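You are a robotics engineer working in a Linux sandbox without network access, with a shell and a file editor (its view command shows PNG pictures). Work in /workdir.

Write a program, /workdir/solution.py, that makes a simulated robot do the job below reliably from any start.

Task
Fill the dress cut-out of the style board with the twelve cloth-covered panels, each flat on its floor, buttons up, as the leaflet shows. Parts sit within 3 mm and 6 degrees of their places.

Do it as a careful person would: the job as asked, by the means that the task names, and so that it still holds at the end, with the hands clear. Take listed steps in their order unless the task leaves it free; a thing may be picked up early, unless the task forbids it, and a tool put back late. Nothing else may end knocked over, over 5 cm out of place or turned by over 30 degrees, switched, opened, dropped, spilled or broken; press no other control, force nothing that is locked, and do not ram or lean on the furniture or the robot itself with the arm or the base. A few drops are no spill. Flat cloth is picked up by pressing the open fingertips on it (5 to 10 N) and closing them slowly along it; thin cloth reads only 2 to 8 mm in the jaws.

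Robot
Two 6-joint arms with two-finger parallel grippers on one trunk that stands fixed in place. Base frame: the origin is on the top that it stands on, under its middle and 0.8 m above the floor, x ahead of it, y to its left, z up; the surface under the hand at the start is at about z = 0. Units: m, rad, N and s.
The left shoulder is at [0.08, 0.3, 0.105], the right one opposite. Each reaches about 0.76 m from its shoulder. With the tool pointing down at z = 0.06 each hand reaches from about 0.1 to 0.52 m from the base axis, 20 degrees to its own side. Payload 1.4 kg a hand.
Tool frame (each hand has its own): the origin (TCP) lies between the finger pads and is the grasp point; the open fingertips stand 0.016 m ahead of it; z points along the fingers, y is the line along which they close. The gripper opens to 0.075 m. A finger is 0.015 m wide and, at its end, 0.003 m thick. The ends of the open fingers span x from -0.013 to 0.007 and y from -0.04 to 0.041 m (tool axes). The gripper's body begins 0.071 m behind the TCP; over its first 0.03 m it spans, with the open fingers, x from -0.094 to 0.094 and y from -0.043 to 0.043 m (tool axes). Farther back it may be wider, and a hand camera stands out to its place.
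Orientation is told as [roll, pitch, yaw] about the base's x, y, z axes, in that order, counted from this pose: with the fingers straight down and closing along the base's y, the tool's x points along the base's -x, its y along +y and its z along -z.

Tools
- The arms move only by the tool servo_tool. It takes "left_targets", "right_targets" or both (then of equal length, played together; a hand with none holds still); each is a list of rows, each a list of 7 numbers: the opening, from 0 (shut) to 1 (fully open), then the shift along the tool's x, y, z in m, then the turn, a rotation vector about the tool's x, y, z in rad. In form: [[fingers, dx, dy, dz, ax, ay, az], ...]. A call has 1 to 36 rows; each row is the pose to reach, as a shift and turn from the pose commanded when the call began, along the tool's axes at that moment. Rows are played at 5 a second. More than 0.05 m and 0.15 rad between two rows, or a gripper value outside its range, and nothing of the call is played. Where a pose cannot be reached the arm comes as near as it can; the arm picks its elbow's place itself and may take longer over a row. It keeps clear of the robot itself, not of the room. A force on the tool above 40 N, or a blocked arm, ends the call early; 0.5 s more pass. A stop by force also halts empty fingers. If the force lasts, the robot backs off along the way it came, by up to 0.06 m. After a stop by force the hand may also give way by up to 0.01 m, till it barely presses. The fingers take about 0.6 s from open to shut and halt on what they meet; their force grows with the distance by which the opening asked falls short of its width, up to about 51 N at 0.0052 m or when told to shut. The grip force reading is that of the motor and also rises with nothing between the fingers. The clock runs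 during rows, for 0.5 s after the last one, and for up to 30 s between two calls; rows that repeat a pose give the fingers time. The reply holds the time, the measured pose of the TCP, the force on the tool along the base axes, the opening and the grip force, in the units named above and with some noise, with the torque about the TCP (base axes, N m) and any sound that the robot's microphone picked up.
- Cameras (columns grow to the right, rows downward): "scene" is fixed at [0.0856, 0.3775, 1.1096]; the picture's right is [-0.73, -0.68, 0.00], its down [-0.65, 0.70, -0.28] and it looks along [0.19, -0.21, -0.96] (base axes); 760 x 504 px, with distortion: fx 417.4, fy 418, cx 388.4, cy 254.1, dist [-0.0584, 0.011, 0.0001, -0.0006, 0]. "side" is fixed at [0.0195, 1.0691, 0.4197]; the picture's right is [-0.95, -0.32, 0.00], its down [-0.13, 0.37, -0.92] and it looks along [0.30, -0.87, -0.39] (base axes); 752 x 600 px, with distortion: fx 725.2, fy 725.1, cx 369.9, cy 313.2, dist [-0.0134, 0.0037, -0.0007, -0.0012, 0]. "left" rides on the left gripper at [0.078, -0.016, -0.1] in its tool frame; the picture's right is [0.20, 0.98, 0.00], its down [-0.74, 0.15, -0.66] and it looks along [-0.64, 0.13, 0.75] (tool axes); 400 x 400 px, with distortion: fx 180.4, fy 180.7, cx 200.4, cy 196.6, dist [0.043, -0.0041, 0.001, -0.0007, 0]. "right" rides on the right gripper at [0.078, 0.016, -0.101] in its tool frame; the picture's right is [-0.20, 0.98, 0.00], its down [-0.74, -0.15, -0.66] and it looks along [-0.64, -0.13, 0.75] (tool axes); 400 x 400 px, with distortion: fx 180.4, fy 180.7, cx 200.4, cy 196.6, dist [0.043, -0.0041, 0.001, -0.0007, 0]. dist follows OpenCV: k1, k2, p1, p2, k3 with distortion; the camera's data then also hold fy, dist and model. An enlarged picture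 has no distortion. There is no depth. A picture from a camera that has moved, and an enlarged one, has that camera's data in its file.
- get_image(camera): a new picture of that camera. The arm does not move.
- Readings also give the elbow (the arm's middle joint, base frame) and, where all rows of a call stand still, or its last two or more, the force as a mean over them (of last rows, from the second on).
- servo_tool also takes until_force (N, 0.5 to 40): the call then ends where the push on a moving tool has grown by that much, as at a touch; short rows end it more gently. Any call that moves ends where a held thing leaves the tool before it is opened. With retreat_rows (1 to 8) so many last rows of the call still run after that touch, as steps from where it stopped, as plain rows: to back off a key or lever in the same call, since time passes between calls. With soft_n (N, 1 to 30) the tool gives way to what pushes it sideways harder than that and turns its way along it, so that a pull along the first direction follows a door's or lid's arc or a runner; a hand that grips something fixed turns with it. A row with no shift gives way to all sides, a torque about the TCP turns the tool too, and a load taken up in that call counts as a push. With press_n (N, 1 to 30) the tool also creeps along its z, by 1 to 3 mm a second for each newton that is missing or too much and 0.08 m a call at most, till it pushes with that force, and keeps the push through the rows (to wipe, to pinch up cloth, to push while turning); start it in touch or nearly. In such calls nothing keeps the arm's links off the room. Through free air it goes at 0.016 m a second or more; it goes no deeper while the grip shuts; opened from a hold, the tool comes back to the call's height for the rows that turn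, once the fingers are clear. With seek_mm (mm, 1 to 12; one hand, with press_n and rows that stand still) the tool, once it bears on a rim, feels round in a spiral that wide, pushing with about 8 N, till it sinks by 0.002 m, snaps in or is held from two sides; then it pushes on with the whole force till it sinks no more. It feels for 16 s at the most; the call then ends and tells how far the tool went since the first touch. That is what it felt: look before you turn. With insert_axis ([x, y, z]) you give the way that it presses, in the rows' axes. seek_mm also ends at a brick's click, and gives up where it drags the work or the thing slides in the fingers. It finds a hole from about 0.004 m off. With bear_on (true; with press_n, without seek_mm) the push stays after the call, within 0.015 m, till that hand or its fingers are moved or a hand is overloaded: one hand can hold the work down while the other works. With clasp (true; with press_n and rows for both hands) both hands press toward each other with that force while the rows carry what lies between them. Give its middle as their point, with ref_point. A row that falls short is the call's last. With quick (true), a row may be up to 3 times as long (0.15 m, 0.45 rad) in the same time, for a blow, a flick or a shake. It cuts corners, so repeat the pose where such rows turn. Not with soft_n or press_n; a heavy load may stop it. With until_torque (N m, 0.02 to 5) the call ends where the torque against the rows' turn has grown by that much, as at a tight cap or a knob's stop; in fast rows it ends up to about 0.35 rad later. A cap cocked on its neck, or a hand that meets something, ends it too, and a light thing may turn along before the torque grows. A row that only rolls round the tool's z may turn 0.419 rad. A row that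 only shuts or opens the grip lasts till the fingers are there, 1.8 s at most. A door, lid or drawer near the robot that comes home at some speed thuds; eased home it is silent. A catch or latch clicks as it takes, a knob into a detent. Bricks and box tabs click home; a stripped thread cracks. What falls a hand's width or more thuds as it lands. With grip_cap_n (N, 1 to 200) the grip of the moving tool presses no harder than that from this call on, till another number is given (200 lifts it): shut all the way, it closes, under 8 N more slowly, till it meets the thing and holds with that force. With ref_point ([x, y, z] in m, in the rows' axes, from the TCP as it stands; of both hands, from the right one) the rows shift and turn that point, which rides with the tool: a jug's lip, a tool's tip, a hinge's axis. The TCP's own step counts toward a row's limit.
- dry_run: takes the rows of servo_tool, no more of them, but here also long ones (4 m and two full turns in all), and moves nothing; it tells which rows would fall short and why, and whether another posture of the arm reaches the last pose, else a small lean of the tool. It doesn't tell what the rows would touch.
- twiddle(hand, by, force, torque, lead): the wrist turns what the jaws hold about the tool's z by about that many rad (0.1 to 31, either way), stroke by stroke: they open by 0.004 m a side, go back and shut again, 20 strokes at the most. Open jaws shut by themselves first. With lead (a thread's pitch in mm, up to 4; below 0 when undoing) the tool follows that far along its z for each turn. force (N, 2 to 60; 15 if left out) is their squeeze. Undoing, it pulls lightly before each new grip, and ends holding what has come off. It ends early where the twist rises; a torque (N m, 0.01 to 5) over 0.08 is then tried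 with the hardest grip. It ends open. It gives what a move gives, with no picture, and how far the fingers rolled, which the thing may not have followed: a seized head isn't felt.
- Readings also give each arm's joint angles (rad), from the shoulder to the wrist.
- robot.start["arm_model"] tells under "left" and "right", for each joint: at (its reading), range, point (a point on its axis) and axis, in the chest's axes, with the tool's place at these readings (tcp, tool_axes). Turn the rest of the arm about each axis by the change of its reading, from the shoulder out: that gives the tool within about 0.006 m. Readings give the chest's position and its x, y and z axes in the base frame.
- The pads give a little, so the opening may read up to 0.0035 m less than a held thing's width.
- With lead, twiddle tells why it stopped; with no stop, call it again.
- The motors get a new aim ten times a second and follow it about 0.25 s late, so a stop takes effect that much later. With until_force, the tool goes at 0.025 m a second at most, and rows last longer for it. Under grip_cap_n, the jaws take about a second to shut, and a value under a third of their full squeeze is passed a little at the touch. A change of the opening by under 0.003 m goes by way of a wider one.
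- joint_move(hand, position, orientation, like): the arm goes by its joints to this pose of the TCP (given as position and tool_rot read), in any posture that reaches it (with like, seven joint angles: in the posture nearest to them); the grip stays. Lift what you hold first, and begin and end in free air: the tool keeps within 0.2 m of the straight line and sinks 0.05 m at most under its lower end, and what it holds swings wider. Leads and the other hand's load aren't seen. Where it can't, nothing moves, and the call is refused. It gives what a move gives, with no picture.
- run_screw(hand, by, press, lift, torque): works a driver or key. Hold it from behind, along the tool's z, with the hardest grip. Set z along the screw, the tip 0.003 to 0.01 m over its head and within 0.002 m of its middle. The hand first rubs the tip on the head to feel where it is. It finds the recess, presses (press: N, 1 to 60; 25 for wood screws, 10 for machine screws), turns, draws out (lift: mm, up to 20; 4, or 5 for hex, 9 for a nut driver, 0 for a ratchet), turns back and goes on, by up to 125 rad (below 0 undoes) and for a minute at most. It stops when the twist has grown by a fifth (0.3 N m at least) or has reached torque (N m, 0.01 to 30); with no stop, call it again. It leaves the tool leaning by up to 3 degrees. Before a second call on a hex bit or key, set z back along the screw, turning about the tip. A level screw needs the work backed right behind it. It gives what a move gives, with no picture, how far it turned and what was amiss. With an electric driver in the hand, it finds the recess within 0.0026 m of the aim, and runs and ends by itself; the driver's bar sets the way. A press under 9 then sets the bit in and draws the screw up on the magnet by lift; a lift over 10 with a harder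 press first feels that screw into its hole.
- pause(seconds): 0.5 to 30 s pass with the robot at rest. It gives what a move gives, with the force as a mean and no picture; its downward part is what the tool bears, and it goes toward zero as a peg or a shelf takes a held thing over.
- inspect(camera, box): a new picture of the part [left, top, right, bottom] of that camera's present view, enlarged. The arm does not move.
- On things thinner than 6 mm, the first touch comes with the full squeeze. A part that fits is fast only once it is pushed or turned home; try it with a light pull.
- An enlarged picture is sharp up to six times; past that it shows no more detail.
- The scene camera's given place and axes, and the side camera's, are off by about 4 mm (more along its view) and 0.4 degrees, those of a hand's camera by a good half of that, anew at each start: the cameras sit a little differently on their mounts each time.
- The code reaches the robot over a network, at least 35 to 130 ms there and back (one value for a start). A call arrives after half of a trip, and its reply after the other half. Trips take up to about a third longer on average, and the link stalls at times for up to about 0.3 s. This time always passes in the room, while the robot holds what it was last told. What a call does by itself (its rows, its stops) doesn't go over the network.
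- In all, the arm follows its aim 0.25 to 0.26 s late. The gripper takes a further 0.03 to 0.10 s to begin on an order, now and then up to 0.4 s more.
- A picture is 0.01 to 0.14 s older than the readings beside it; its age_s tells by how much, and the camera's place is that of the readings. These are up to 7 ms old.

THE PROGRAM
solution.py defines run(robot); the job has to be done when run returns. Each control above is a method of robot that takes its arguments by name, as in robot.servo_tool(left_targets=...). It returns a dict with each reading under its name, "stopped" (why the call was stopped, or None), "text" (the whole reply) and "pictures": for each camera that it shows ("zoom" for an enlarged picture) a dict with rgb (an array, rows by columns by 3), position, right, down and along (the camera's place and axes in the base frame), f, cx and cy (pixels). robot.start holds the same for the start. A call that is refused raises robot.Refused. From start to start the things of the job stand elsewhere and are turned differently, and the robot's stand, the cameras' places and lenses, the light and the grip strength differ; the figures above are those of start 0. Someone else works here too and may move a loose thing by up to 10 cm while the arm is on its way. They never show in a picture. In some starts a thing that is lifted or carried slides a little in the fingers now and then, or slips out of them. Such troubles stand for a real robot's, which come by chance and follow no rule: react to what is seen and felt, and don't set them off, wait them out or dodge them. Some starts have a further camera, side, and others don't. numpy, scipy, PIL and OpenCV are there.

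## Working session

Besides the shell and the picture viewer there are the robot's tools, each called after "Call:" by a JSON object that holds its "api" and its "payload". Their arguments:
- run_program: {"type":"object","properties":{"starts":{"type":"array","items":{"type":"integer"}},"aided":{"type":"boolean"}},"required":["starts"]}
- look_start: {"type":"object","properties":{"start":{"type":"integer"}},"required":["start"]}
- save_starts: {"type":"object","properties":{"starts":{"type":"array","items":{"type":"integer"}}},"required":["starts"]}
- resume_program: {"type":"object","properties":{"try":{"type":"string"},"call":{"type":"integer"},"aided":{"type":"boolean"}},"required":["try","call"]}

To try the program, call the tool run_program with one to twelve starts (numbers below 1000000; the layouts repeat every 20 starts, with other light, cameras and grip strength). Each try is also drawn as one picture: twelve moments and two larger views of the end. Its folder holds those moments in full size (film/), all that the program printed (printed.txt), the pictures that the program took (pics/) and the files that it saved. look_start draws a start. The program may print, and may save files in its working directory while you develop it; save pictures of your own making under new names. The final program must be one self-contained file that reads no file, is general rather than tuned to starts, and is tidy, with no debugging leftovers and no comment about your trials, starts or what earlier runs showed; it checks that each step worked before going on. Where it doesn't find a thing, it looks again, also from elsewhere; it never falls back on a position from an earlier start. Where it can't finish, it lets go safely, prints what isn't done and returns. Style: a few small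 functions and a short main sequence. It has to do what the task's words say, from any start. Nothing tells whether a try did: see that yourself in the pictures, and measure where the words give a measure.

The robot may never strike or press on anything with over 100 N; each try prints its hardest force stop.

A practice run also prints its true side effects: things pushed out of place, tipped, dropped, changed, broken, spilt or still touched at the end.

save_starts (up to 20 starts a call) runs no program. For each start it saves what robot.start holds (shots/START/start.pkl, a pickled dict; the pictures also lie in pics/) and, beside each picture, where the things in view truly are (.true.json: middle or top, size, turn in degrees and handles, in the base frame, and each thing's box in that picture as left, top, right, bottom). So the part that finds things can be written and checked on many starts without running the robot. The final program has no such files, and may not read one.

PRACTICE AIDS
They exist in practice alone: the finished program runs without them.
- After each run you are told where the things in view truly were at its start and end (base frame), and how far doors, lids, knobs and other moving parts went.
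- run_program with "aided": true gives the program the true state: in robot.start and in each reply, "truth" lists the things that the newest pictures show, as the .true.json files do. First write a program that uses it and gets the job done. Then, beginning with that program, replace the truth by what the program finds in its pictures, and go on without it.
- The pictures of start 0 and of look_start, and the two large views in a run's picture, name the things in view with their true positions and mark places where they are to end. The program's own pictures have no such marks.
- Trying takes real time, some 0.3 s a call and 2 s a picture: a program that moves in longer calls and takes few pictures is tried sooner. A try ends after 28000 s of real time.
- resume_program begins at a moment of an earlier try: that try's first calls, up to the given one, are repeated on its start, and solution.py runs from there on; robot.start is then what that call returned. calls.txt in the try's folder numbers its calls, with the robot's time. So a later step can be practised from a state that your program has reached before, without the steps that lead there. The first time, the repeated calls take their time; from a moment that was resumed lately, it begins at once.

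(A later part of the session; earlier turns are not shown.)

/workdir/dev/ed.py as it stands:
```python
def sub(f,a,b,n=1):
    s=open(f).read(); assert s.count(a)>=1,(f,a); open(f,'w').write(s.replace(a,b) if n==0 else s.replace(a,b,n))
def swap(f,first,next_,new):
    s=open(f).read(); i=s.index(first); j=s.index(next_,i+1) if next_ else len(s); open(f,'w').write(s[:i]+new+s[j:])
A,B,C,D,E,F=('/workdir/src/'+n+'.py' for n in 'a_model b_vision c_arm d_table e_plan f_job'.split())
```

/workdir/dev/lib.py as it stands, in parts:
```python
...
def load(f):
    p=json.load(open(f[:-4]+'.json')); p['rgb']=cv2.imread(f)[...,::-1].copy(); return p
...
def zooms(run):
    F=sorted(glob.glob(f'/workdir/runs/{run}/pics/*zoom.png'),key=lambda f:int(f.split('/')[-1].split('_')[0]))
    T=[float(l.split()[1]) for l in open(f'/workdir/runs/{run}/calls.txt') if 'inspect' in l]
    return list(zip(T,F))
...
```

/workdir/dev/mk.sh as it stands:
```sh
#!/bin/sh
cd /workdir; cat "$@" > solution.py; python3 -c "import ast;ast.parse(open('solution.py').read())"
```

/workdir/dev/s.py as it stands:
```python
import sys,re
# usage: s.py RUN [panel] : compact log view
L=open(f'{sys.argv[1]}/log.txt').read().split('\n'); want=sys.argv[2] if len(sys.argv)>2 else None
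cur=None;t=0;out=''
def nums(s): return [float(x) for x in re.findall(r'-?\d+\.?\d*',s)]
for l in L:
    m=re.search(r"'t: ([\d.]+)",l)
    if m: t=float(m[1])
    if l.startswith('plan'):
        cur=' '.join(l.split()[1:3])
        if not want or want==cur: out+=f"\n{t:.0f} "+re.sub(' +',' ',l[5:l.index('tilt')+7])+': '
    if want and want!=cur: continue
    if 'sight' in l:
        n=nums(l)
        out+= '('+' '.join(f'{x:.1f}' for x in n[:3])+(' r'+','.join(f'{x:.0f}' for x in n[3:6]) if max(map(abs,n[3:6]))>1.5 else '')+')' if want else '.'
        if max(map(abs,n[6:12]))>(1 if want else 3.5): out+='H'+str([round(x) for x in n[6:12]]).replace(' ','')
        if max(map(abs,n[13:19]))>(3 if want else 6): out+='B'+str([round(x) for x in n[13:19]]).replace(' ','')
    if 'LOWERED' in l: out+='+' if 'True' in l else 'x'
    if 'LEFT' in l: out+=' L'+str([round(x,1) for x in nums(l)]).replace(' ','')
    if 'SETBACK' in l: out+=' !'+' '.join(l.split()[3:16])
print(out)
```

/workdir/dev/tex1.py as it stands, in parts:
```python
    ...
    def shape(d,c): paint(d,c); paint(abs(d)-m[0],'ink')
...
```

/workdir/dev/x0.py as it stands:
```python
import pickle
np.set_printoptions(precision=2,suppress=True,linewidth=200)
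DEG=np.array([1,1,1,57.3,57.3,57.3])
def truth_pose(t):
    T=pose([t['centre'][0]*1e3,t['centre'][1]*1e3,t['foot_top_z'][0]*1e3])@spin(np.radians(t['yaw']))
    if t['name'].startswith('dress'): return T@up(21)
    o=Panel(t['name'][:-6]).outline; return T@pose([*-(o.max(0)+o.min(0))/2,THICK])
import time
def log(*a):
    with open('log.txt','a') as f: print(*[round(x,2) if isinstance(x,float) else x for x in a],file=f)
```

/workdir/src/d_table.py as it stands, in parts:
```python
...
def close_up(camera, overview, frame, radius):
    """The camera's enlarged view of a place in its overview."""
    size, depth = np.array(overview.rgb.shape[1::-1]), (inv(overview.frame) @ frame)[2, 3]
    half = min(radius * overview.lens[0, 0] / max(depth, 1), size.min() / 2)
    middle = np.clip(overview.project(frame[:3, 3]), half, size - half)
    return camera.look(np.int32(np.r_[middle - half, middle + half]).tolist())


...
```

```bash
cd /workdir; ls runs/020_start179 runs/020_start179/pics | head -40; python3 - <<'E'
from PIL import Image
import glob,json
for f in sorted(glob.glob('runs/020_start179/pics/*.png'))[:24]:
    j=f[:-4]+'.json'
    try: d=json.load(open(j))
    except Exception as e: d={}
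    print(f[-18:],Image.open(f).size,{k:d[k] for k in d if k in('f','fx','cx','cy','box')})
E
```

```text
runs/020_start179:
calls.txt
film
film.png
log.txt
pics
printed.txt
solution.py

runs/020_start179/pics:
000_left.json
000_left.png
000_right.json
000_right.png
000_scene.json
000_scene.png
000_side.json
000_side.png
001_zoom.json
001_zoom.png
007_zoom.json
007_zoom.png
008_zoom.json
008_zoom.png
009_zoom.json
009_zoom.png
010_zoom.json
010_zoom.png
012_zoom.json
012_zoom.png
013_zoom.json
013_zoom.png
015_zoom.json
015_zoom.png
016_zoom.json
016_zoom.png
018_zoom.json
018_zoom.png
019_zoom.json
019_zoom.png
/pics/000_left.png (400, 400) {'f': 180.4, 'cx': 200.4, 'cy': 196.6}
pics/000_right.png (400, 400) {'f': 180.4, 'cx': 200.4, 'cy': 196.6}
pics/000_scene.png (760, 504) {'f': 535.7, 'cx': 388.4, 'cy': 254.1}
/pics/000_side.png (752, 600) {'f': 817.2, 'cx': 369.9, 'cy': 313.2}
/pics/001_zoom.png (760, 505) {'f': 514.8, 'cx': 388.0, 'cy': 254.4}
/pics/007_zoom.png (760, 505) {'f': 1382.3, 'cx': 363.9, 'cy': 227.9}
/pics/008_zoom.png (760, 505) {'f': 514.8, 'cx': 388.0, 'cy': 254.4}
/pics/009_zoom.png (760, 505) {'f': 2776.6, 'cx': 860.5, 'cy': 395.8}
/pics/010_zoom.png (760, 505) {'f': 2463.1, 'cx': -159.9, 'cy': 19.1}
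/pics/012_zoom.png (760, 505) {'f': 2951.5, 'cx': 960.4, 'cy': 576.4}
/pics/013_zoom.png (760, 505) {'f': 2199.4, 'cx': -99.6, 'cy': -208.8}
/pics/015_zoom.png (760, 505) {'f': 2333.2, 'cx': 54.8, 'cy': -86.6}
/pics/016_zoom.png (760, 505) {'f': 1750.8, 'cx': 236.5, 'cy': -323.5}
/pics/018_zoom.png (760, 505) {'f': 2874.3, 'cx': 489.7, 'cy': 473.0}
/pics/019_zoom.png (760, 505) {'f': 2227.1, 'cx': -332.0, 'cy': -191.3}
/pics/020_zoom.png (760, 505) {'f': 2674.0, 'cx': 1376.9, 'cy': 282.9}
/pics/021_zoom.png (760, 505) {'f': 1956.2, 'cx': 844.8, 'cy': -424.1}
/pics/022_zoom.png (760, 505) {'f': 2537.6, 'cx': 948.4, 'cy': 119.3}
/pics/023_zoom.png (760, 505) {'f': 2340.0, 'cx': -362.1, 'cy': -60.9}
/pics/025_zoom.png (760, 505) {'f': 3071.1, 'cx': 1210.4, 'cy': 734.6}
/pics/026_zoom.png (760, 505) {'f': 1952.6, 'cx': -89.4, 'cy': -423.3}
/pics/028_zoom.png (760, 505) {'f': 2900.5, 'cx': 656.3, 'cy': 510.4}
/pics/029_zoom.png (760, 505) {'f': 2107.7, 'cx': 94.6, 'cy': -318.3}
/pics/031_zoom.png (760, 505) {'f': 2996.0, 'cx': 488.6, 'cy': 616.4}
```

```bash
cd /workdir/dev; python3 - <<'E'
from ed import *
sub(D,"size, depth = np.array(overview.rgb.shape[1::-1]), (inv","size, depth = np.subtract(overview.rgb.shape[1::-1], 2), (inv")
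E
cd ..; dev/mk.sh src/*.py dev/x0.py
```

```text
(no output)
```

Call:
{"api": "run_program", "payload": {"starts": [179,103,301,312]}}

```text
start 179: the program ran to its end; ended at 914 s after 369 calls; force stops 0; side effects: none; picture: runs/023_start179/film.png
truly, at the start (base frame, m): dress style board middle [0.382, 0.11, 0.011], turned -90.0 degrees; pink bodice panel middle [0.476, -0.092, 0.024], turned -84.0 degrees; yellow bodice panel middle [0.29, 0.31, 0.024], turned -98.0 degrees; green sleeve panel middle [0.443, -0.193, 0.024], turned -64.0 degrees; blue sleeve panel middle [0.383, 0.397, 0.024], turned -115.0 degrees; purple waistband panel middle [0.39, 0.307, 0.024], turned -10.0 degrees; orange peplum panel middle [0.603, -0.169, 0.015], turned -106.0 degrees; teal peplum panel middle [0.249, 0.408, 0.024], turned 90.0 degrees; blue gore panel middle [0.465, -0.334, 0.015], turned 93.0 degrees; red gore panel middle [0.375, -0.09, 0.024], turned -78.0 degrees; green gore panel middle [0.464, 0.498, 0.015], turned 64.0 degrees; yellow flounce panel middle [0.474, 0.398, 0.024], turned -5.0 degrees; pink flounce panel middle [0.278, -0.094, 0.024], turned 174.0 degrees; first panel board middle [0.382, 0.357, 0.007], turned -90.0 degrees; yellow tailor chalk middle [0.376, -0.412, 0.004], turned -70.0 degrees; second panel board middle [0.382, -0.137, 0.007], turned -90.0 degrees
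truly, at the end (base frame, m): dress style board middle [0.382, 0.11, 0.011], turned -90.0 degrees; pink bodice panel middle [0.474, 0.136, 0.029], turned -90.0 degrees; yellow bodice panel middle [0.474, 0.084, 0.029], turned -90.0 degrees; green sleeve panel middle [0.484, 0.185, 0.029], turned -90.0 degrees; blue sleeve panel middle [0.484, 0.035, 0.029], turned -90.0 degrees; purple waistband panel middle [0.417, 0.11, 0.029], turned -91.0 degrees; orange peplum panel middle [0.383, 0.145, 0.029], turned -90.0 degrees; teal peplum panel middle [0.383, 0.077, 0.029], turned -90.0 degrees; blue gore panel middle [0.327, 0.148, 0.029], turned -90.0 degrees; red gore panel middle [0.328, 0.109, 0.029], turned -90.0 degrees; green gore panel middle [0.328, 0.072, 0.029], turned -90.0 degrees; yellow flounce panel middle [0.268, 0.158, 0.029], turned -90.0 degrees; pink flounce panel middle [0.268, 0.062, 0.029], turned -90.0 degrees; yellow tailor chalk middle [0.376, -0.412, 0.004], turned -70.0 degrees; green tape measure middle [0.256, -0.46, 0.002], its own corners [[0.217, -0.397, 0.0], [0.271, -0.368, 0.0], [0.253, -0.373, 0.0], [0.199, -0.403, 0.0]], 97% lying open; pattern weight middle [0.38, -0.53, 0.02], turned -90.0 degrees
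purple waistband: it isn't where it was
All twelve panels sit in the cut-out.

start 103: the program ran to its end; ended at 851 s after 381 calls; force stops 0; side effects: none; picture: runs/023_start103/film.png
truly, at the start (base frame, m): dress style board middle [0.332, 0.21, 0.011], turned -90.0 degrees; pink bodice panel middle [0.426, 0.008, 0.024], turned -84.0 degrees; yellow bodice panel middle [0.272, 0.394, 0.024], turned 93.0 degrees; green sleeve panel middle [0.402, -0.209, 0.015], turned -179.0 degrees; blue sleeve panel middle [0.425, 0.59, 0.015], turned -157.0 degrees; purple waistband panel middle [0.238, 0.527, 0.024], turned -10.0 degrees; orange peplum panel middle [0.619, -0.173, 0.015], turned -126.0 degrees; teal peplum panel middle [0.442, 0.412, 0.024], turned 23.0 degrees; blue gore panel middle [0.23, -0.082, 0.024], turned -100.0 degrees; red gore panel middle [0.322, -0.084, 0.024], turned -174.0 degrees; green gore panel middle [0.253, 0.584, 0.015], turned -89.0 degrees; yellow flounce panel middle [0.424, 0.498, 0.024], turned -5.0 degrees; pink flounce panel middle [0.228, 0.006, 0.024], turned 174.0 degrees; yellow tailor chalk middle [0.326, -0.312, 0.004], turned -70.0 degrees; pattern weight middle [0.33, -0.43, 0.02], turned -90.0 degrees; first panel board middle [0.332, 0.457, 0.007], turned -90.0 degrees
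truly, at the end (base frame, m): dress style board middle [0.332, 0.21, 0.011], turned -90.0 degrees; pink bodice panel middle [0.424, 0.236, 0.029], turned -90.0 degrees; yellow bodice panel middle [0.424, 0.184, 0.029], turned -90.0 degrees; green sleeve panel middle [0.434, 0.285, 0.029], turned -89.0 degrees; blue sleeve panel middle [0.434, 0.135, 0.029], turned -90.0 degrees; purple waistband panel middle [0.367, 0.21, 0.029], turned -90.0 degrees; orange peplum panel middle [0.333, 0.245, 0.029], turned -90.0 degrees; teal peplum panel middle [0.333, 0.176, 0.029], turned -90.0 degrees; blue gore panel middle [0.278, 0.248, 0.029], turned -90.0 degrees; red gore panel middle [0.278, 0.21, 0.029], turned -90.0 degrees; green gore panel middle [0.277, 0.172, 0.029], turned -90.0 degrees; yellow flounce panel middle [0.218, 0.257, 0.029], turned -90.0 degrees; pink flounce panel middle [0.218, 0.162, 0.029], turned -90.0 degrees; pattern weight middle [0.33, -0.43, 0.02], turned -90.0 degrees; yellow tailor chalk middle [0.326, -0.312, 0.004], turned -70.0 degrees; green tape measure middle [0.206, -0.36, 0.002], its own corners [[0.167, -0.297, 0.0], [0.221, -0.268, 0.0], [0.203, -0.273, 0.0], [0.149, -0.303, 0.0]], 97% lying open
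All twelve panels sit in the cut-out.

start 301: the program ran to its end; ended at 792 s after 355 calls; force stops 0; side effects: none; picture: runs/023_start301/film.png
truly, at the start (base frame, m): dress style board middle [0.332, 0.16, 0.011], turned -90.0 degrees; pink bodice panel middle [0.426, -0.042, 0.024], turned -84.0 degrees; yellow bodice panel middle [0.24, 0.36, 0.024], turned -98.0 degrees; green sleeve panel middle [0.329, -0.125, 0.024], turned -55.0 degrees; blue sleeve panel middle [0.333, 0.447, 0.024], turned -115.0 degrees; purple waistband panel middle [0.328, 0.356, 0.024], turned -96.0 degrees; orange peplum panel middle [0.43, -0.128, 0.024], turned -10.0 degrees; teal peplum panel middle [0.34, 0.54, 0.015], turned 79.0 degrees; blue gore panel middle [0.23, -0.132, 0.024], turned -100.0 degrees; red gore panel middle [0.134, -0.144, 0.015], turned 6.0 degrees; green gore panel middle [0.439, 0.356, 0.024], turned -85.0 degrees; yellow flounce panel middle [0.424, 0.448, 0.024], turned -5.0 degrees; pink flounce panel middle [0.228, -0.044, 0.024], turned 174.0 degrees; yellow tailor chalk middle [0.326, -0.362, 0.004], turned -70.0 degrees; first panel board middle [0.332, 0.407, 0.007], turned -90.0 degrees; pattern weight middle [0.33, -0.48, 0.02], turned -90.0 degrees
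truly, at the end (base frame, m): dress style board middle [0.332, 0.16, 0.011], turned -90.0 degrees; pink bodice panel middle [0.423, 0.187, 0.029], turned -90.0 degrees; yellow bodice panel middle [0.423, 0.135, 0.029], turned -90.0 degrees; green sleeve panel middle [0.433, 0.236, 0.029], turned -90.0 degrees; blue sleeve panel middle [0.434, 0.085, 0.029], turned -90.0 degrees; purple waistband panel middle [0.366, 0.16, 0.029], turned -90.0 degrees; orange peplum panel middle [0.333, 0.194, 0.029], turned -90.0 degrees; teal peplum panel middle [0.333, 0.126, 0.029], turned -90.0 degrees; blue gore panel middle [0.277, 0.199, 0.029], turned -90.0 degrees; red gore panel middle [0.278, 0.16, 0.029], turned -90.0 degrees; green gore panel middle [0.278, 0.121, 0.029], turned -90.0 degrees; yellow flounce panel middle [0.218, 0.207, 0.029], turned -90.0 degrees; pink flounce panel middle [0.22, 0.112, 0.029], turned -90.0 degrees; yellow tailor chalk middle [0.326, -0.362, 0.004], turned -70.0 degrees; pattern weight middle [0.33, -0.48, 0.02], turned -90.0 degrees; green tape measure middle [0.206, -0.41, 0.002], its own corners [[0.167, -0.347, 0.0], [0.221, -0.318, 0.0], [0.203, -0.323, 0.0], [0.149, -0.353, 0.0]], 97% lying open
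red gore: it doesn't show between the fingers
red gore: it isn't where it was
All twelve panels sit in the cut-out.

start 312: the program ran to its end; ended at 777 s after 336 calls; force stops 0; side effects: none; picture: runs/023_start312/film.png
truly, at the start (base frame, m): dress style board middle [0.332, 0.21, 0.011], turned -90.0 degrees; pink bodice panel middle [0.426, 0.008, 0.024], turned -84.0 degrees; yellow bodice panel middle [0.24, 0.39, 0.024], turned -98.0 degrees; green sleeve panel middle [0.617, -0.083, 0.015], turned -180.0 degrees; blue sleeve panel middle [0.294, 0.475, 0.024], turned -169.0 degrees; purple waistband panel middle [0.34, 0.387, 0.024], turned -10.0 degrees; orange peplum panel middle [0.528, -0.228, 0.015], turned -3.0 degrees; teal peplum panel middle [0.3, 0.589, 0.015], turned -72.0 degrees; blue gore panel middle [0.282, -0.084, 0.024], turned -175.0 degrees; red gore panel middle [0.325, 0.01, 0.024], turned -78.0 degrees; green gore panel middle [0.439, 0.386, 0.024], turned -85.0 degrees; yellow flounce panel middle [0.424, 0.478, 0.024], turned -5.0 degrees; pink flounce panel middle [0.228, 0.006, 0.024], turned 174.0 degrees; yellow tailor chalk middle [0.326, -0.312, 0.004], turned -70.0 degrees; first panel board middle [0.332, 0.437, 0.007], turned -90.0 degrees; pattern weight middle [0.33, -0.43, 0.02], turned -90.0 degrees
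truly, at the end (base frame, m): dress style board middle [0.332, 0.21, 0.011], turned -90.0 degrees; pink bodice panel middle [0.423, 0.236, 0.029], turned -90.0 degrees; yellow bodice panel middle [0.424, 0.185, 0.029], turned -90.0 degrees; green sleeve panel middle [0.434, 0.286, 0.029], turned -90.0 degrees; blue sleeve panel middle [0.433, 0.136, 0.029], turned -90.0 degrees; purple waistband panel middle [0.367, 0.21, 0.029], turned -90.0 degrees; orange peplum panel middle [0.332, 0.245, 0.029], turned -90.0 degrees; teal peplum panel middle [0.333, 0.176, 0.029], turned -90.0 degrees; blue gore panel middle [0.278, 0.248, 0.029], turned -90.0 degrees; red gore panel middle [0.278, 0.209, 0.029], turned -90.0 degrees; green gore panel middle [0.278, 0.172, 0.029], turned -90.0 degrees; yellow flounce panel middle [0.218, 0.257, 0.029], turned -90.0 degrees; pink flounce panel middle [0.218, 0.162, 0.029], turned -90.0 degrees; pattern weight middle [0.33, -0.43, 0.02], turned -90.0 degrees; yellow tailor chalk middle [0.326, -0.312, 0.004], turned -70.0 degrees; pattern weight middle [0.35, -0.515, 0.02], turned -90.0 degrees
All twelve panels sit in the cut-out.
```

```bash
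cd /workdir; cp -r src dev/src_v4; for s in 179 103 301 312; do echo == $s; python3 dev/s.py runs/023_start$s; done; grep -h -i "block\|fell\|thud\|short" runs/023*/log.txt | head
```

```text
== 179

87 pink bodice right [ 95. -55.] tilt 22: .
166 pink bodice left seat tilt 8 : ....+ L[-0.3,0.3,0.4,0.2,0.1,0.2]
219 yellow bodice left seat tilt 16: .....+ L[-0.1,0.5,0.2,0.2,-0.1,-0.4]
267 green sleeve right [ 95. -55.] tilt 16: .
313 green sleeve left seat tilt 8 : .....+ L[0.8,0.4,0.1,-0.0,-0.1,-0.2]
369 blue sleeve left seat tilt 16: ....+ L[-0.2,0.3,0.3,0.0,0.0,0.2]
413 purple waistband left seat tilt 8 :  !it isn't where it was
430 purple waistband left seat tilt 8 : ....+ L[0.6,-0.8,0.1,-0.1,-0.1,0.8]
495 orange peplum right seat tilt 34: ......+ L[-0.7,0.3,-0.1,-0.3,0.0,0.1]
547 teal peplum left seat tilt 0 : ......+ L[-0.5,0.7,-0.0,-0.1,-0.1,-0.1]
606 blue gore right [ 95. -55.] tilt 16: .
655 blue gore left seat tilt 8 : .....+ L[0.6,0.4,-0.5,-0.3,-0.0,-0.1]
712 green gore left seat tilt 8 : ....+ L[0.1,1.2,-0.2,-0.0,0.0,0.1]
761 red gore left seat tilt 16: ....+ L[1.0,-0.1,-0.0,-0.3,-0.0,0.2]
808 yellow flounce left seat tilt 8 : ....+ L[0.8,-0.1,0.2,0.0,-0.1,0.4]
852 pink flounce left seat tilt 8 : ......+ L[0.6,-0.8,1.0,0.0,-0.1,-0.1]
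== 103

80 pink bodice left seat tilt 16: ....+ L[0.4,0.4,0.4,0.1,0.1,0.3]
174 yellow bodice left seat tilt 0 : ....+ L[-0.5,0.9,0.4,-0.0,0.1,0.1]
213 green sleeve right [ 95. -55.] tilt 16: .
262 green sleeve left seat tilt 8 : ....+ L[0.2,0.5,0.0,-0.1,-0.1,0.9]
317 blue sleeve left seat tilt 8 : ....+ L[-0.0,1.3,0.5,0.1,0.2,0.2]
359 purple waistband left seat tilt 0 : .....+ L[0.1,1.1,0.0,-0.1,-0.0,-0.4]
402 orange peplum right [ 95. -55.] tilt 28: .
456 orange peplum left seat tilt 0 : ....+ L[-0.9,-0.1,-0.1,-0.2,-0.0,-0.3]
505 teal peplum left seat tilt 0 : ....+ L[0.1,0.7,0.0,-0.1,-0.0,-0.1]
542 blue gore left seat tilt 8 : ....+ L[0.5,1.2,0.1,-0.1,-0.1,0.4]
659 green gore left seat tilt 0 : .....+ L[-0.0,0.0,0.0,-0.1,-0.0,0.0]
703 red gore left seat tilt 16: .....+ L[0.4,1.4,0.2,-0.1,0.2,0.0]
754 yellow flounce left seat tilt 0 : .....+ L[0.6,0.1,0.6,0.1,-0.2,0.4]
802 pink flounce left seat tilt 0 : ....+ L[0.9,-0.3,1.1,0.1,-0.0,-0.3]
== 301

82 pink bodice left seat tilt 22: ....+ L[1.2,-0.4,-0.0,0.0,0.0,-0.1]
178 yellow bodice left seat tilt 8 : ....+ L[-1.2,-0.8,-0.1,0.0,-0.0,0.2]
219 green sleeve left seat tilt 22: ....+ L[-0.4,0.1,-0.0,0.1,-0.0,-0.3]
260 blue sleeve left seat tilt 8 : ....+ L[-0.5,0.6,0.3,0.0,-0.0,-0.1]
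301 purple waistband left seat tilt 8 : ....+ L[-0.3,-0.1,-0.2,-0.1,0.0,0.4]
371 orange peplum right [ 95. -55.] tilt 16: .
405 orange peplum left seat tilt 8 : ....+ L[-0.6,-0.0,-0.5,-0.2,-0.1,-0.3]
454 teal peplum left seat tilt 8 : ......+ L[-0.2,-0.8,0.1,-0.1,0.0,0.1]
502 blue gore left seat tilt 16: ....+ L[-0.5,-0.2,-0.2,0.0,-0.1,0.2]
546 green gore left seat tilt 8 : ......+ L[-0.3,-1.0,-0.2,-0.1,0.0,-0.1]
592 red gore right seat tilt 22:  !it doesn't show between the fingers
620 red gore right seat tilt 22:  !it isn't where it was
631 red gore right seat tilt 34: .......+ L[0.5,-1.4,-0.2,-0.1,-0.1,0.1]
682 yellow flounce left seat tilt 8 : .....+ L[1.1,0.0,-0.0,0.1,0.1,-0.1]
740 pink flounce left seat tilt 8 : ....+ L[-0.2,0.5,0.3,0.1,-0.1,-0.4]
== 312

79 pink bodice left seat tilt 16: ....+ L[1.0,-0.3,0.3,0.1,0.1,0.0]
168 yellow bodice left seat tilt 8 : ....+ L[-0.1,-0.1,0.2,0.1,-0.1,0.5]
207 green sleeve right [ 95. -55.] tilt 39: ..
262 green sleeve left seat tilt 8 : .....+ L[-0.6,0.4,0.0,-0.1,-0.1,0.2]
317 blue sleeve left seat tilt 0 : .......+ L[-0.4,0.4,0.5,0.1,0.1,0.1]
364 purple waistband left seat tilt 0 : ......+ L[-0.1,-0.2,0.0,-0.1,-0.0,0.5]
406 orange peplum right [ 95. -55.] tilt 22: ..
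458 orange peplum left seat tilt 0 : ....+ L[0.0,-0.2,-0.6,-0.1,-0.0,0.1]
507 teal peplum left seat tilt 8 : ......+ L[0.3,0.3,0.3,-0.0,0.1,0.4]
555 blue gore left seat tilt 8 : ....+ L[-0.5,1.0,-0.4,-0.3,-0.0,-0.3]
599 green gore left seat tilt 8 : ....+ L[0.6,1.0,-0.5,-0.4,0.0,0.1]
638 red gore left seat tilt 8 : ....+ L[0.7,0.9,-0.1,-0.3,0.1,-0.4]
682 yellow flounce left seat tilt 8 : ....+ L[1.5,0.0,-0.0,0.0,-0.0,-0.2]
726 pink flounce left seat tilt 0 : ....+ L[0.9,-0.9,0.8,0.1,-0.0,0.2]
```

View /workdir/runs/023_start179/film.png

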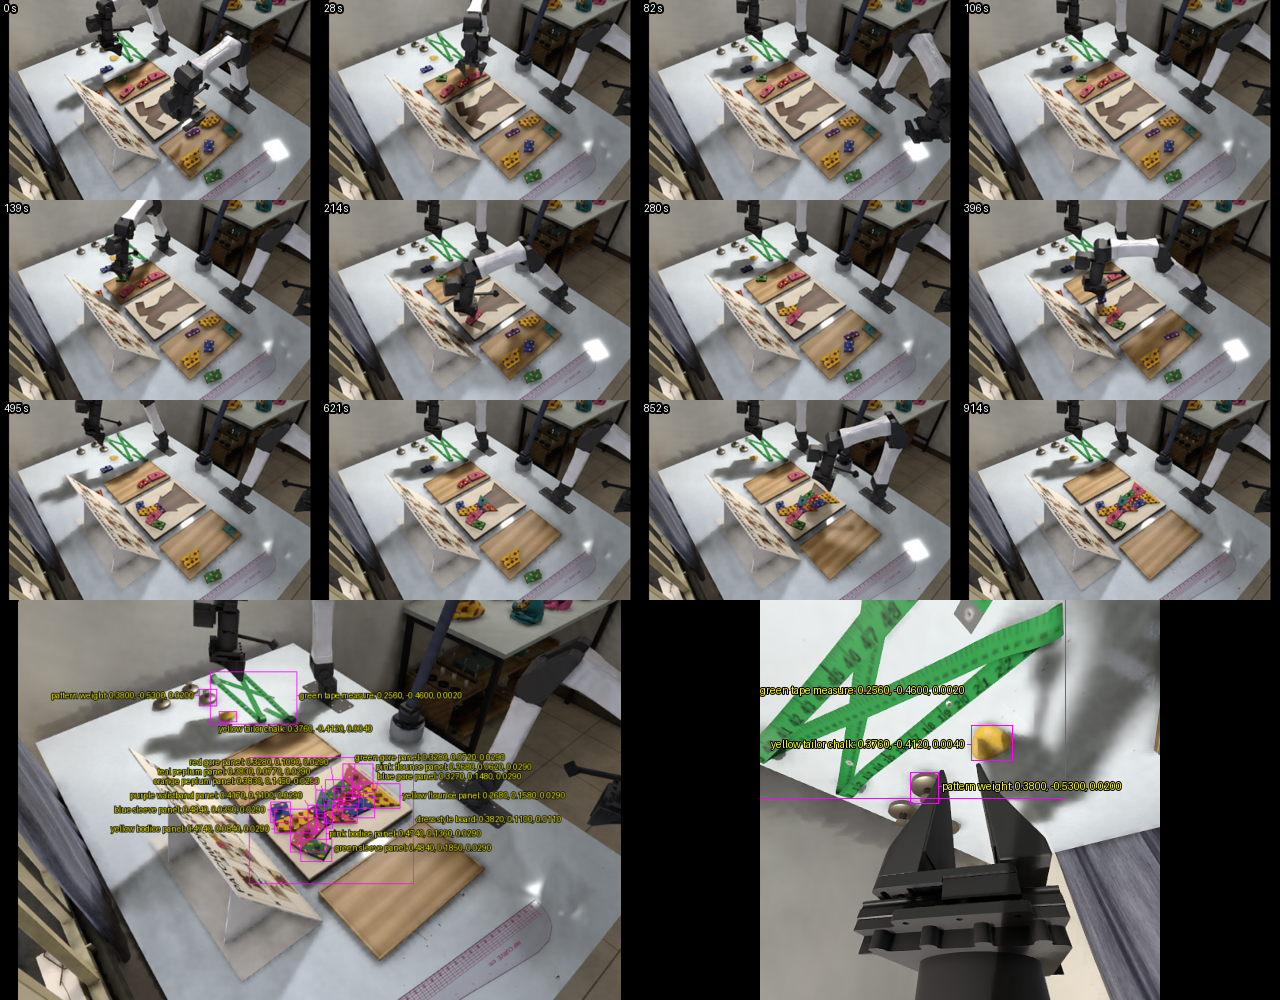

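```bash
cd /workdir; python3 dev/s.py runs/023_start301 "red gore" | cut -c1-220 | head -70; grep -n "loose red" runs/023_start301/log.txt; cat dev/v5.py
```

```text
592 red gore right seat tilt 22:  !it doesn't show between the fingers
620 red gore right seat tilt 22:  !it isn't where it was
631 red gore right seat tilt 34: (10.5 -7.3 53.3)H[-1,-1,0,0,0,0](0.3 -44.8 31.6)(-0.6 2.2 13.5)(1.6 0.9 7.7)(-1.8 1.1 11.7)(1.9 -2.0 5.0)(0.5 -1.4 -0.2)+ L[0.5,-1.4,-0.2,-0.1,-0.1,0.1]
66:loose red gore [ 137.08 -151.73   19.41   -0.61   -0.39    5.99] 0.72
from lib import *
F=[]
for a in sys.argv[1:]:
    if '_' in a: Z=zooms(a)
    else: F.append(next((t,f) for t,f in Z if t>=float(a)))
sheet([cv2.putText(cv2.resize((255*(load(f)['rgb']/255)**.7).astype('u1'),(360,360)),f"{t} {f.split('/')[-1][:-9]}",(3,15),0,.5,(0,255,255)) for t,f in F],min(4,len(F)))
```

```bash
cd /workdir; n=$(grep -n "plan red gore" runs/023_start301/log.txt | head -1 | cut -d: -f1); sed -n "$n,+45p" runs/023_start301/log.txt | cut -c1-240; python3 dev/v5.py 023_start301 593 612 616 621 627 632 637 642
```

```text
plan red gore right seat tilt 22 3.41 [ 0.95 -0.42  2.46  1.04 -0.38 -1.38] [1.15 0.78 1.02 0.99 0.16 0.45]
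      call 36 [] ['t: 600.2'] [ 2.5 -5.2 -2.1] dq [ 9.3  -0.06  1.46  1.63 -4.73  0.6 ] q [ 1.82  0.06  1.77  1.2  -0.   -0.  ]
      call 4 [] ['t: 601.6'] [ 1.5  0.1 -2.1] dq [-0.38 -1.71  1.48  1.05  0.69  6.59] q [1.85 0.06 1.77 1.21 0.   0.  ]
      call 36 [] ['t: 609.5'] [3.1 1.7 2. ] dq [ 0.33 -5.67 -3.84 -0.44  8.15  0.27] q [ 0.91 -0.44  2.26  1.28 -0.38 -1.43]
      call 1 [] ['t: 610.3'] [-2.4  0.1  0.9] dq [-0.66  9.27 -4.63  4.55  3.75 -1.9 ] q [ 0.91 -0.44  2.26  1.28 -0.38 -1.43]
   find red gore 0.93
 spot 0.55 0.96 0.3 0.96
 seen [-0.68  0.55 -8.73 -0.23  0.18 -0.1 ] 10.77
      call 12 [] ['t: 613.5'] [ 0.7 -0.9  3.1] dq [  7.04  -4.16   4.93 -11.41  -3.26   6.22] q [ 0.96 -0.42  2.43  1.07 -0.38 -1.37]
 near [ 0.63  1.46  0.92  0.04 -0.01 -0.37] -0.01
SETBACK red gore it doesn't show between the fingers
      call 2 [] ['t: 615.0'] [0.7 1.9 1.4] dq [-8.14 -0.78 -0.59  1.4  -2.04 -1.08] q [ 0.97 -0.42  2.44  1.06 -0.38 -1.37]
      call 11 [] ['t: 617.8'] [ 1.   0.4 -3.7] dq [ 6.37 -1.45  1.01  0.69 -0.05 -0.68] q [ 0.96 -0.45  2.27  1.25 -0.39 -1.37]
      call 2 [] ['t: 618.8'] [0.1 0.9 0.2] dq [-3.05 -0.47  0.5  -0.03  0.1   0.94] q [1.85 0.06 1.77 1.21 0.   0.01]
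      call 5 [] ['t: 620.4'] [ 0.2  0.5 -0.9] dq [-0.  0. -0. -0. -0. -0.] q [1.85 0.06 1.77 1.21 0.   0.01]
plan red gore right seat tilt 22 3.32 [ 0.96 -0.4   2.48  1.   -0.38 -1.37] [1.15 0.78 1.02 0.99 0.16 0.45]
      call 6 [] ['t: 622.4'] [-0.3  1.1  2.2] dq [-8.44  0.71  1.01  2.31 -1.77 -6.15] q [ 0.92 -0.44  2.29  1.25 -0.38 -1.42]
   find red gore 0.66
   find red gore 0.81
SETBACK red gore it isn't where it was
      call 2 [] ['t: 626.8'] [-3.1 -0.5 -2.4] dq [-0.78 10.97 -1.42  3.2  -0.75 -1.79] q [ 0.91 -0.44  2.29  1.25 -0.39 -1.43]
      call 6 [] ['t: 628.6'] [ 1.2 -0.2 -2.2] dq [  4.39 -12.86  -0.45   0.88   0.76  -1.46] q [ 0.91 -0.43  2.26  1.28 -0.39 -1.43]
      call 2 [] ['t: 629.7'] [-0.2 -0.5  0.5] dq [ 0.   -0.01 -0.39  0.4   0.    0.  ] q [1.85 0.06 1.77 1.21 0.   0.01]
      call 5 [] ['t: 631.3'] [-0.7  0.7 -0.5] dq [0. 0. 0. 0. 0. 0.] q [1.85 0.06 1.77 1.21 0.   0.01]
plan red gore right seat tilt 34 6.17 [ 1.2  -0.25  2.4   0.79 -0.53 -1.25] [1.16 0.55 1.46 0.55 0.16 0.27]
      call 13 [] ['t: 634.7'] [ 1.4 -0.4 -0.3] dq [  7.13   1.49   1.23 -11.7   11.8   14.84] q [ 1.15 -0.31  2.23  1.05 -0.54 -1.3 ]
   find red gore 0.93
 spot 0.3 0.95 0.16 0.95
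 seen [-4.52  4.89 -1.53 -0.18  3.03  2.51] 12.28
      call 11 [] ['t: 637.7'] [ 1.2 -0.1  2.3] dq [-2.2   4.65 -4.61  2.83 -5.85 -4.74] q [ 1.18 -0.21  2.32  0.89 -0.59 -1.31]
 near [-0.4  -0.19 -0.04  0.07  0.1   0.15] 0.95
      call 9 [] ['t: 640.3'] [0.5 2.1 2.2] dq [-2.32 -4.01  4.29  3.2  -1.74 -2.97] q [ 1.18 -0.18  2.37  0.83 -0.59 -1.31]
 at [ 0.61  1.56 -0.13 -0.11 -0.06  0.05]
      call 2 [] ['t: 641.5'] [3.6 1.  2.5] dq [ 2.83  0.7   0.4  -2.1  -1.83 -0.44] q [ 1.18 -0.19  2.37  0.83 -0.59 -1.31]
 grip 13.5 52.9
      call 13 [] ['t: 644.7'] [-1.9  0.4 -3.8] dq [-7.73  1.15 -3.39  0.82  2.17  2.79] q [ 1.13 -0.24  2.2   1.09 -0.59 -1.37]
      call 36 [] ['t: 652.5'] [-3.2 -7.2 -2. ] dq [  5.43  -1.77  -0.13   3.23 -18.03  -8.65] q [1.17 0.41 1.45 0.75 0.09 0.11]
      call 8 [] ['t: 654.8'] [-4.  -8.7 -2.9] dq [ 0.7  -0.36  0.28 -0.43  4.4   6.88] q [1.17 0.48 1.36 0.72 0.16 0.28]
     rim 0.95 [-1.7   0.49 -1.26 -0.03  0.2  -0.41]
     mark green gore 0.96 0.94 [-0.    0.02 -0.06 -0.    0.01  0.03] 0.05
     mark blue gore 0.92 0.88 [ 0.13  0.16 -0.02 -0.04 -0.02 -0.06] 0.11
     mark teal peplum 0.9 0.83 [-0.02 -0.01  0.   -0.    0.03 -0.08] 0.03
     mark purple waistband 0.68 0.55 [-0.07 -0.2  -0.03 -0.02 -0.   -0.07] 0.1
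     mark yellow bodice 0.38 0.26 [ 0.14  0.02 -0.02 -0.01 -0.    0.06] 0.04
     mark blue sleeve 0.78 0.7 [-0.11 -0.23 -0.02  0.06  0.04 -0.26] 0.32
     mark pink bodice 0.39 0.11 [-0.08  0.02  0.02  0.    0.01 -0.03] 0.02
```

View /workdir/pics/a.png

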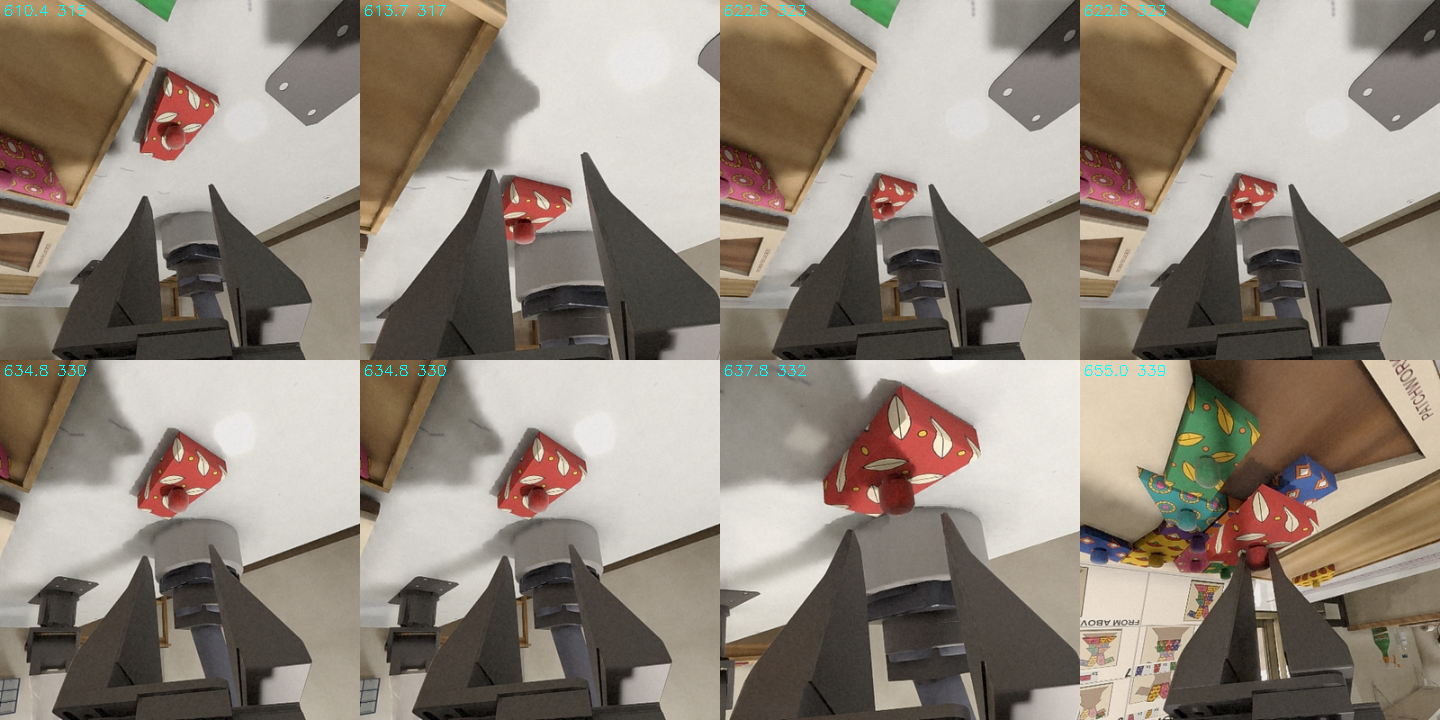

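```bash
cd /workdir; python3 - <<'E'
import pickle,glob
for f in sorted(glob.glob('runs/*/zooms.pkl')):
    Z=pickle.load(open(f,'rb'))
    S=[]
    def walk(o):
        if isinstance(o,dict):
            if str(o.get('name','')).startswith('dress'): 
                c=(tuple(round(v,3) for v in o['centre']),round(o['yaw']))
                if not S or S[-1]!=c: S.append(c)
            else:
                for v in o.values(): walk(v)
        elif isinstance(o,(list,tuple)):
            for v in o: walk(v)
    walk(Z); print(f,S)
E
grep -c "" runs/*/printed.txt | head -3; grep -h -v "^All twelve" runs/01[4-9]*/printed.txt runs/02*/printed.txt | cut -d: -f2 | sort | uniq -c | sort -rn | head -20; for r in runs/01[6-9]* runs/02*; do python3 dev/s.py $r | grep -o "B\[[^]]*\]" | sed "s|^|$r |"; done
```

```text
runs/004_start15/zooms.pkl [((0.332, 0.21, 0.011), -90)]
runs/004_start18/zooms.pkl [((0.332, 0.06, 0.011), -90)]
runs/004_start9/zooms.pkl [((0.382, 0.21, 0.011), -90)]
runs/006_start15/zooms.pkl [((0.332, 0.21, 0.011), -90)]
runs/006_start18/zooms.pkl [((0.332, 0.06, 0.011), -90)]
runs/006_start2/zooms.pkl [((0.382, 0.11, 0.011), -90), ((0.337, 0.093, 0.011), -90), ((0.382, 0.11, 0.011), -90), ((0.337, 0.093, 0.011), -90), ((0.382, 0.11, 0.011), -90), ((0.337, 0.093, 0.011), -90), ((0.382, 0.11, 0.011), -90), ((0.337, 0.093, 0.011), -90), ((0.382, 0.11, 0.011), -90), ((0.337, 0.093, 0.011), -90), ((0.382, 0.11, 0.011), -90), ((0.337, 0.093, 0.011), -90), ((0.382, 0.11, 0.011), -90), ((0.337, 0.093, 0.011), -90), ((0.382, 0.11, 0.011), -90), ((0.337, 0.093, 0.011), -90), ((0.382, 0.11, 0.011), -90), ((0.337, 0.093, 0.011), -90), ((0.382, 0.11, 0.011), -90), ((0.337, 0.093, 0.011), -90), ((0.382, 0.11, 0.011), -90), ((0.337, 0.093, 0.011), -90), ((0.382, 0.11, 0.011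), -90), ((0.337, 0.093, 0.011), -90), ((0.382, 0.11, 0.011), -90), ((0.337, 0.093, 0.011), -90), ((0.382, 0.11, 0.011), -90), ((0.337, 0.093, 0.011), -90)]
runs/006_start4/zooms.pkl [((0.332, 0.11, 0.011), -90)]
runs/008_start3/zooms.pkl [((0.332, 0.21, 0.011), -90)]
runs/003_start9/printed.txt:10
runs/004_start15/printed.txt:1
runs/004_start18/printed.txt:0
     21  it doesn't go in
     15  it isn't where it was
     12  the left arm stopped
     11  it can't be found
      7  the right arm doesn't reach there
      7  it is out of reach
      5  the right arm stopped
      5  the left arm doesn't reach there
      5  the board doesn't show
      3  it hasn't stayed at its place
      3  it doesn't show between the fingers
      1 411.8 [0.3383, 0.1848, 0.0796] 0.025 0.1 [0.2, -1.1, -2.2]
      1 410.8 [0.3315, 0.188, 0.0459] 0.025 0.1 [0.5, 0.2, 0.4]
      1 409.6 [0.3315, 0.188, 0.0459] 0.017 0.0 [0.5, -0.1, 0.2]
      1 408.8 [0.336, 0.1859, 0.082] 0.0256 0.0 [0.2, 1.1, -2.5]
      1 408.6 [0.3315, 0.1879, 0.0459] 0.014 12.4 [0.3, -0.2, -0.2]
      1 407.8 [0.332, 0.1879, 0.0459] 0.0254 0.0 [-0.1, -1.2, -0.2]
      1 407.6 [0.3317, 0.1877, 0.0458] 0.0138 22.6 [-0.2, -1.2, 0.2]
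      1  the fingers don't hold its button
      1  purple waistband, orange peplum, teal peplum, blue gore, green gore, red gore, yellow flounce, pink flounce
runs/016_start120 B[-6,-2,-1,0,0,0]
runs/020_start159 B[1,-8,-1,0,0,0]
runs/020_start159 B[-2,6,-1,0,0,0]
runs/020_start159 B[-2,-7,-1,0,0,0]
runs/020_start159 B[1,7,0,0,0,0]
runs/020_start172 B[-7,2,-4,0,0,0]Traceback (most recent call last):
  File "/workdir/dev/s.py", line 3, in <module>
    L=open(f'{sys.argv[1]}/log.txt').read().split('\n'); want=sys.argv[2] if len(sys.argv)>2 else None
      ~~~~^^^^^^^^^^^^^^^^^^^^^^^^^^
FileNotFoundError: [Errno 2] No such file or directory: 'runs/018_start141/log.txt'
Traceback (most recent call last):
  File "/workdir/dev/s.py", line 3, in <module>
    L=open(f'{sys.argv[1]}/log.txt').read().split('\n'); want=sys.argv[2] if len(sys.argv)>2 else None
      ~~~~^^^^^^^^^^^^^^^^^^^^^^^^^^
FileNotFoundError: [Errno 2] No such file or directory: 'runs/019_start141/log.txt'
```

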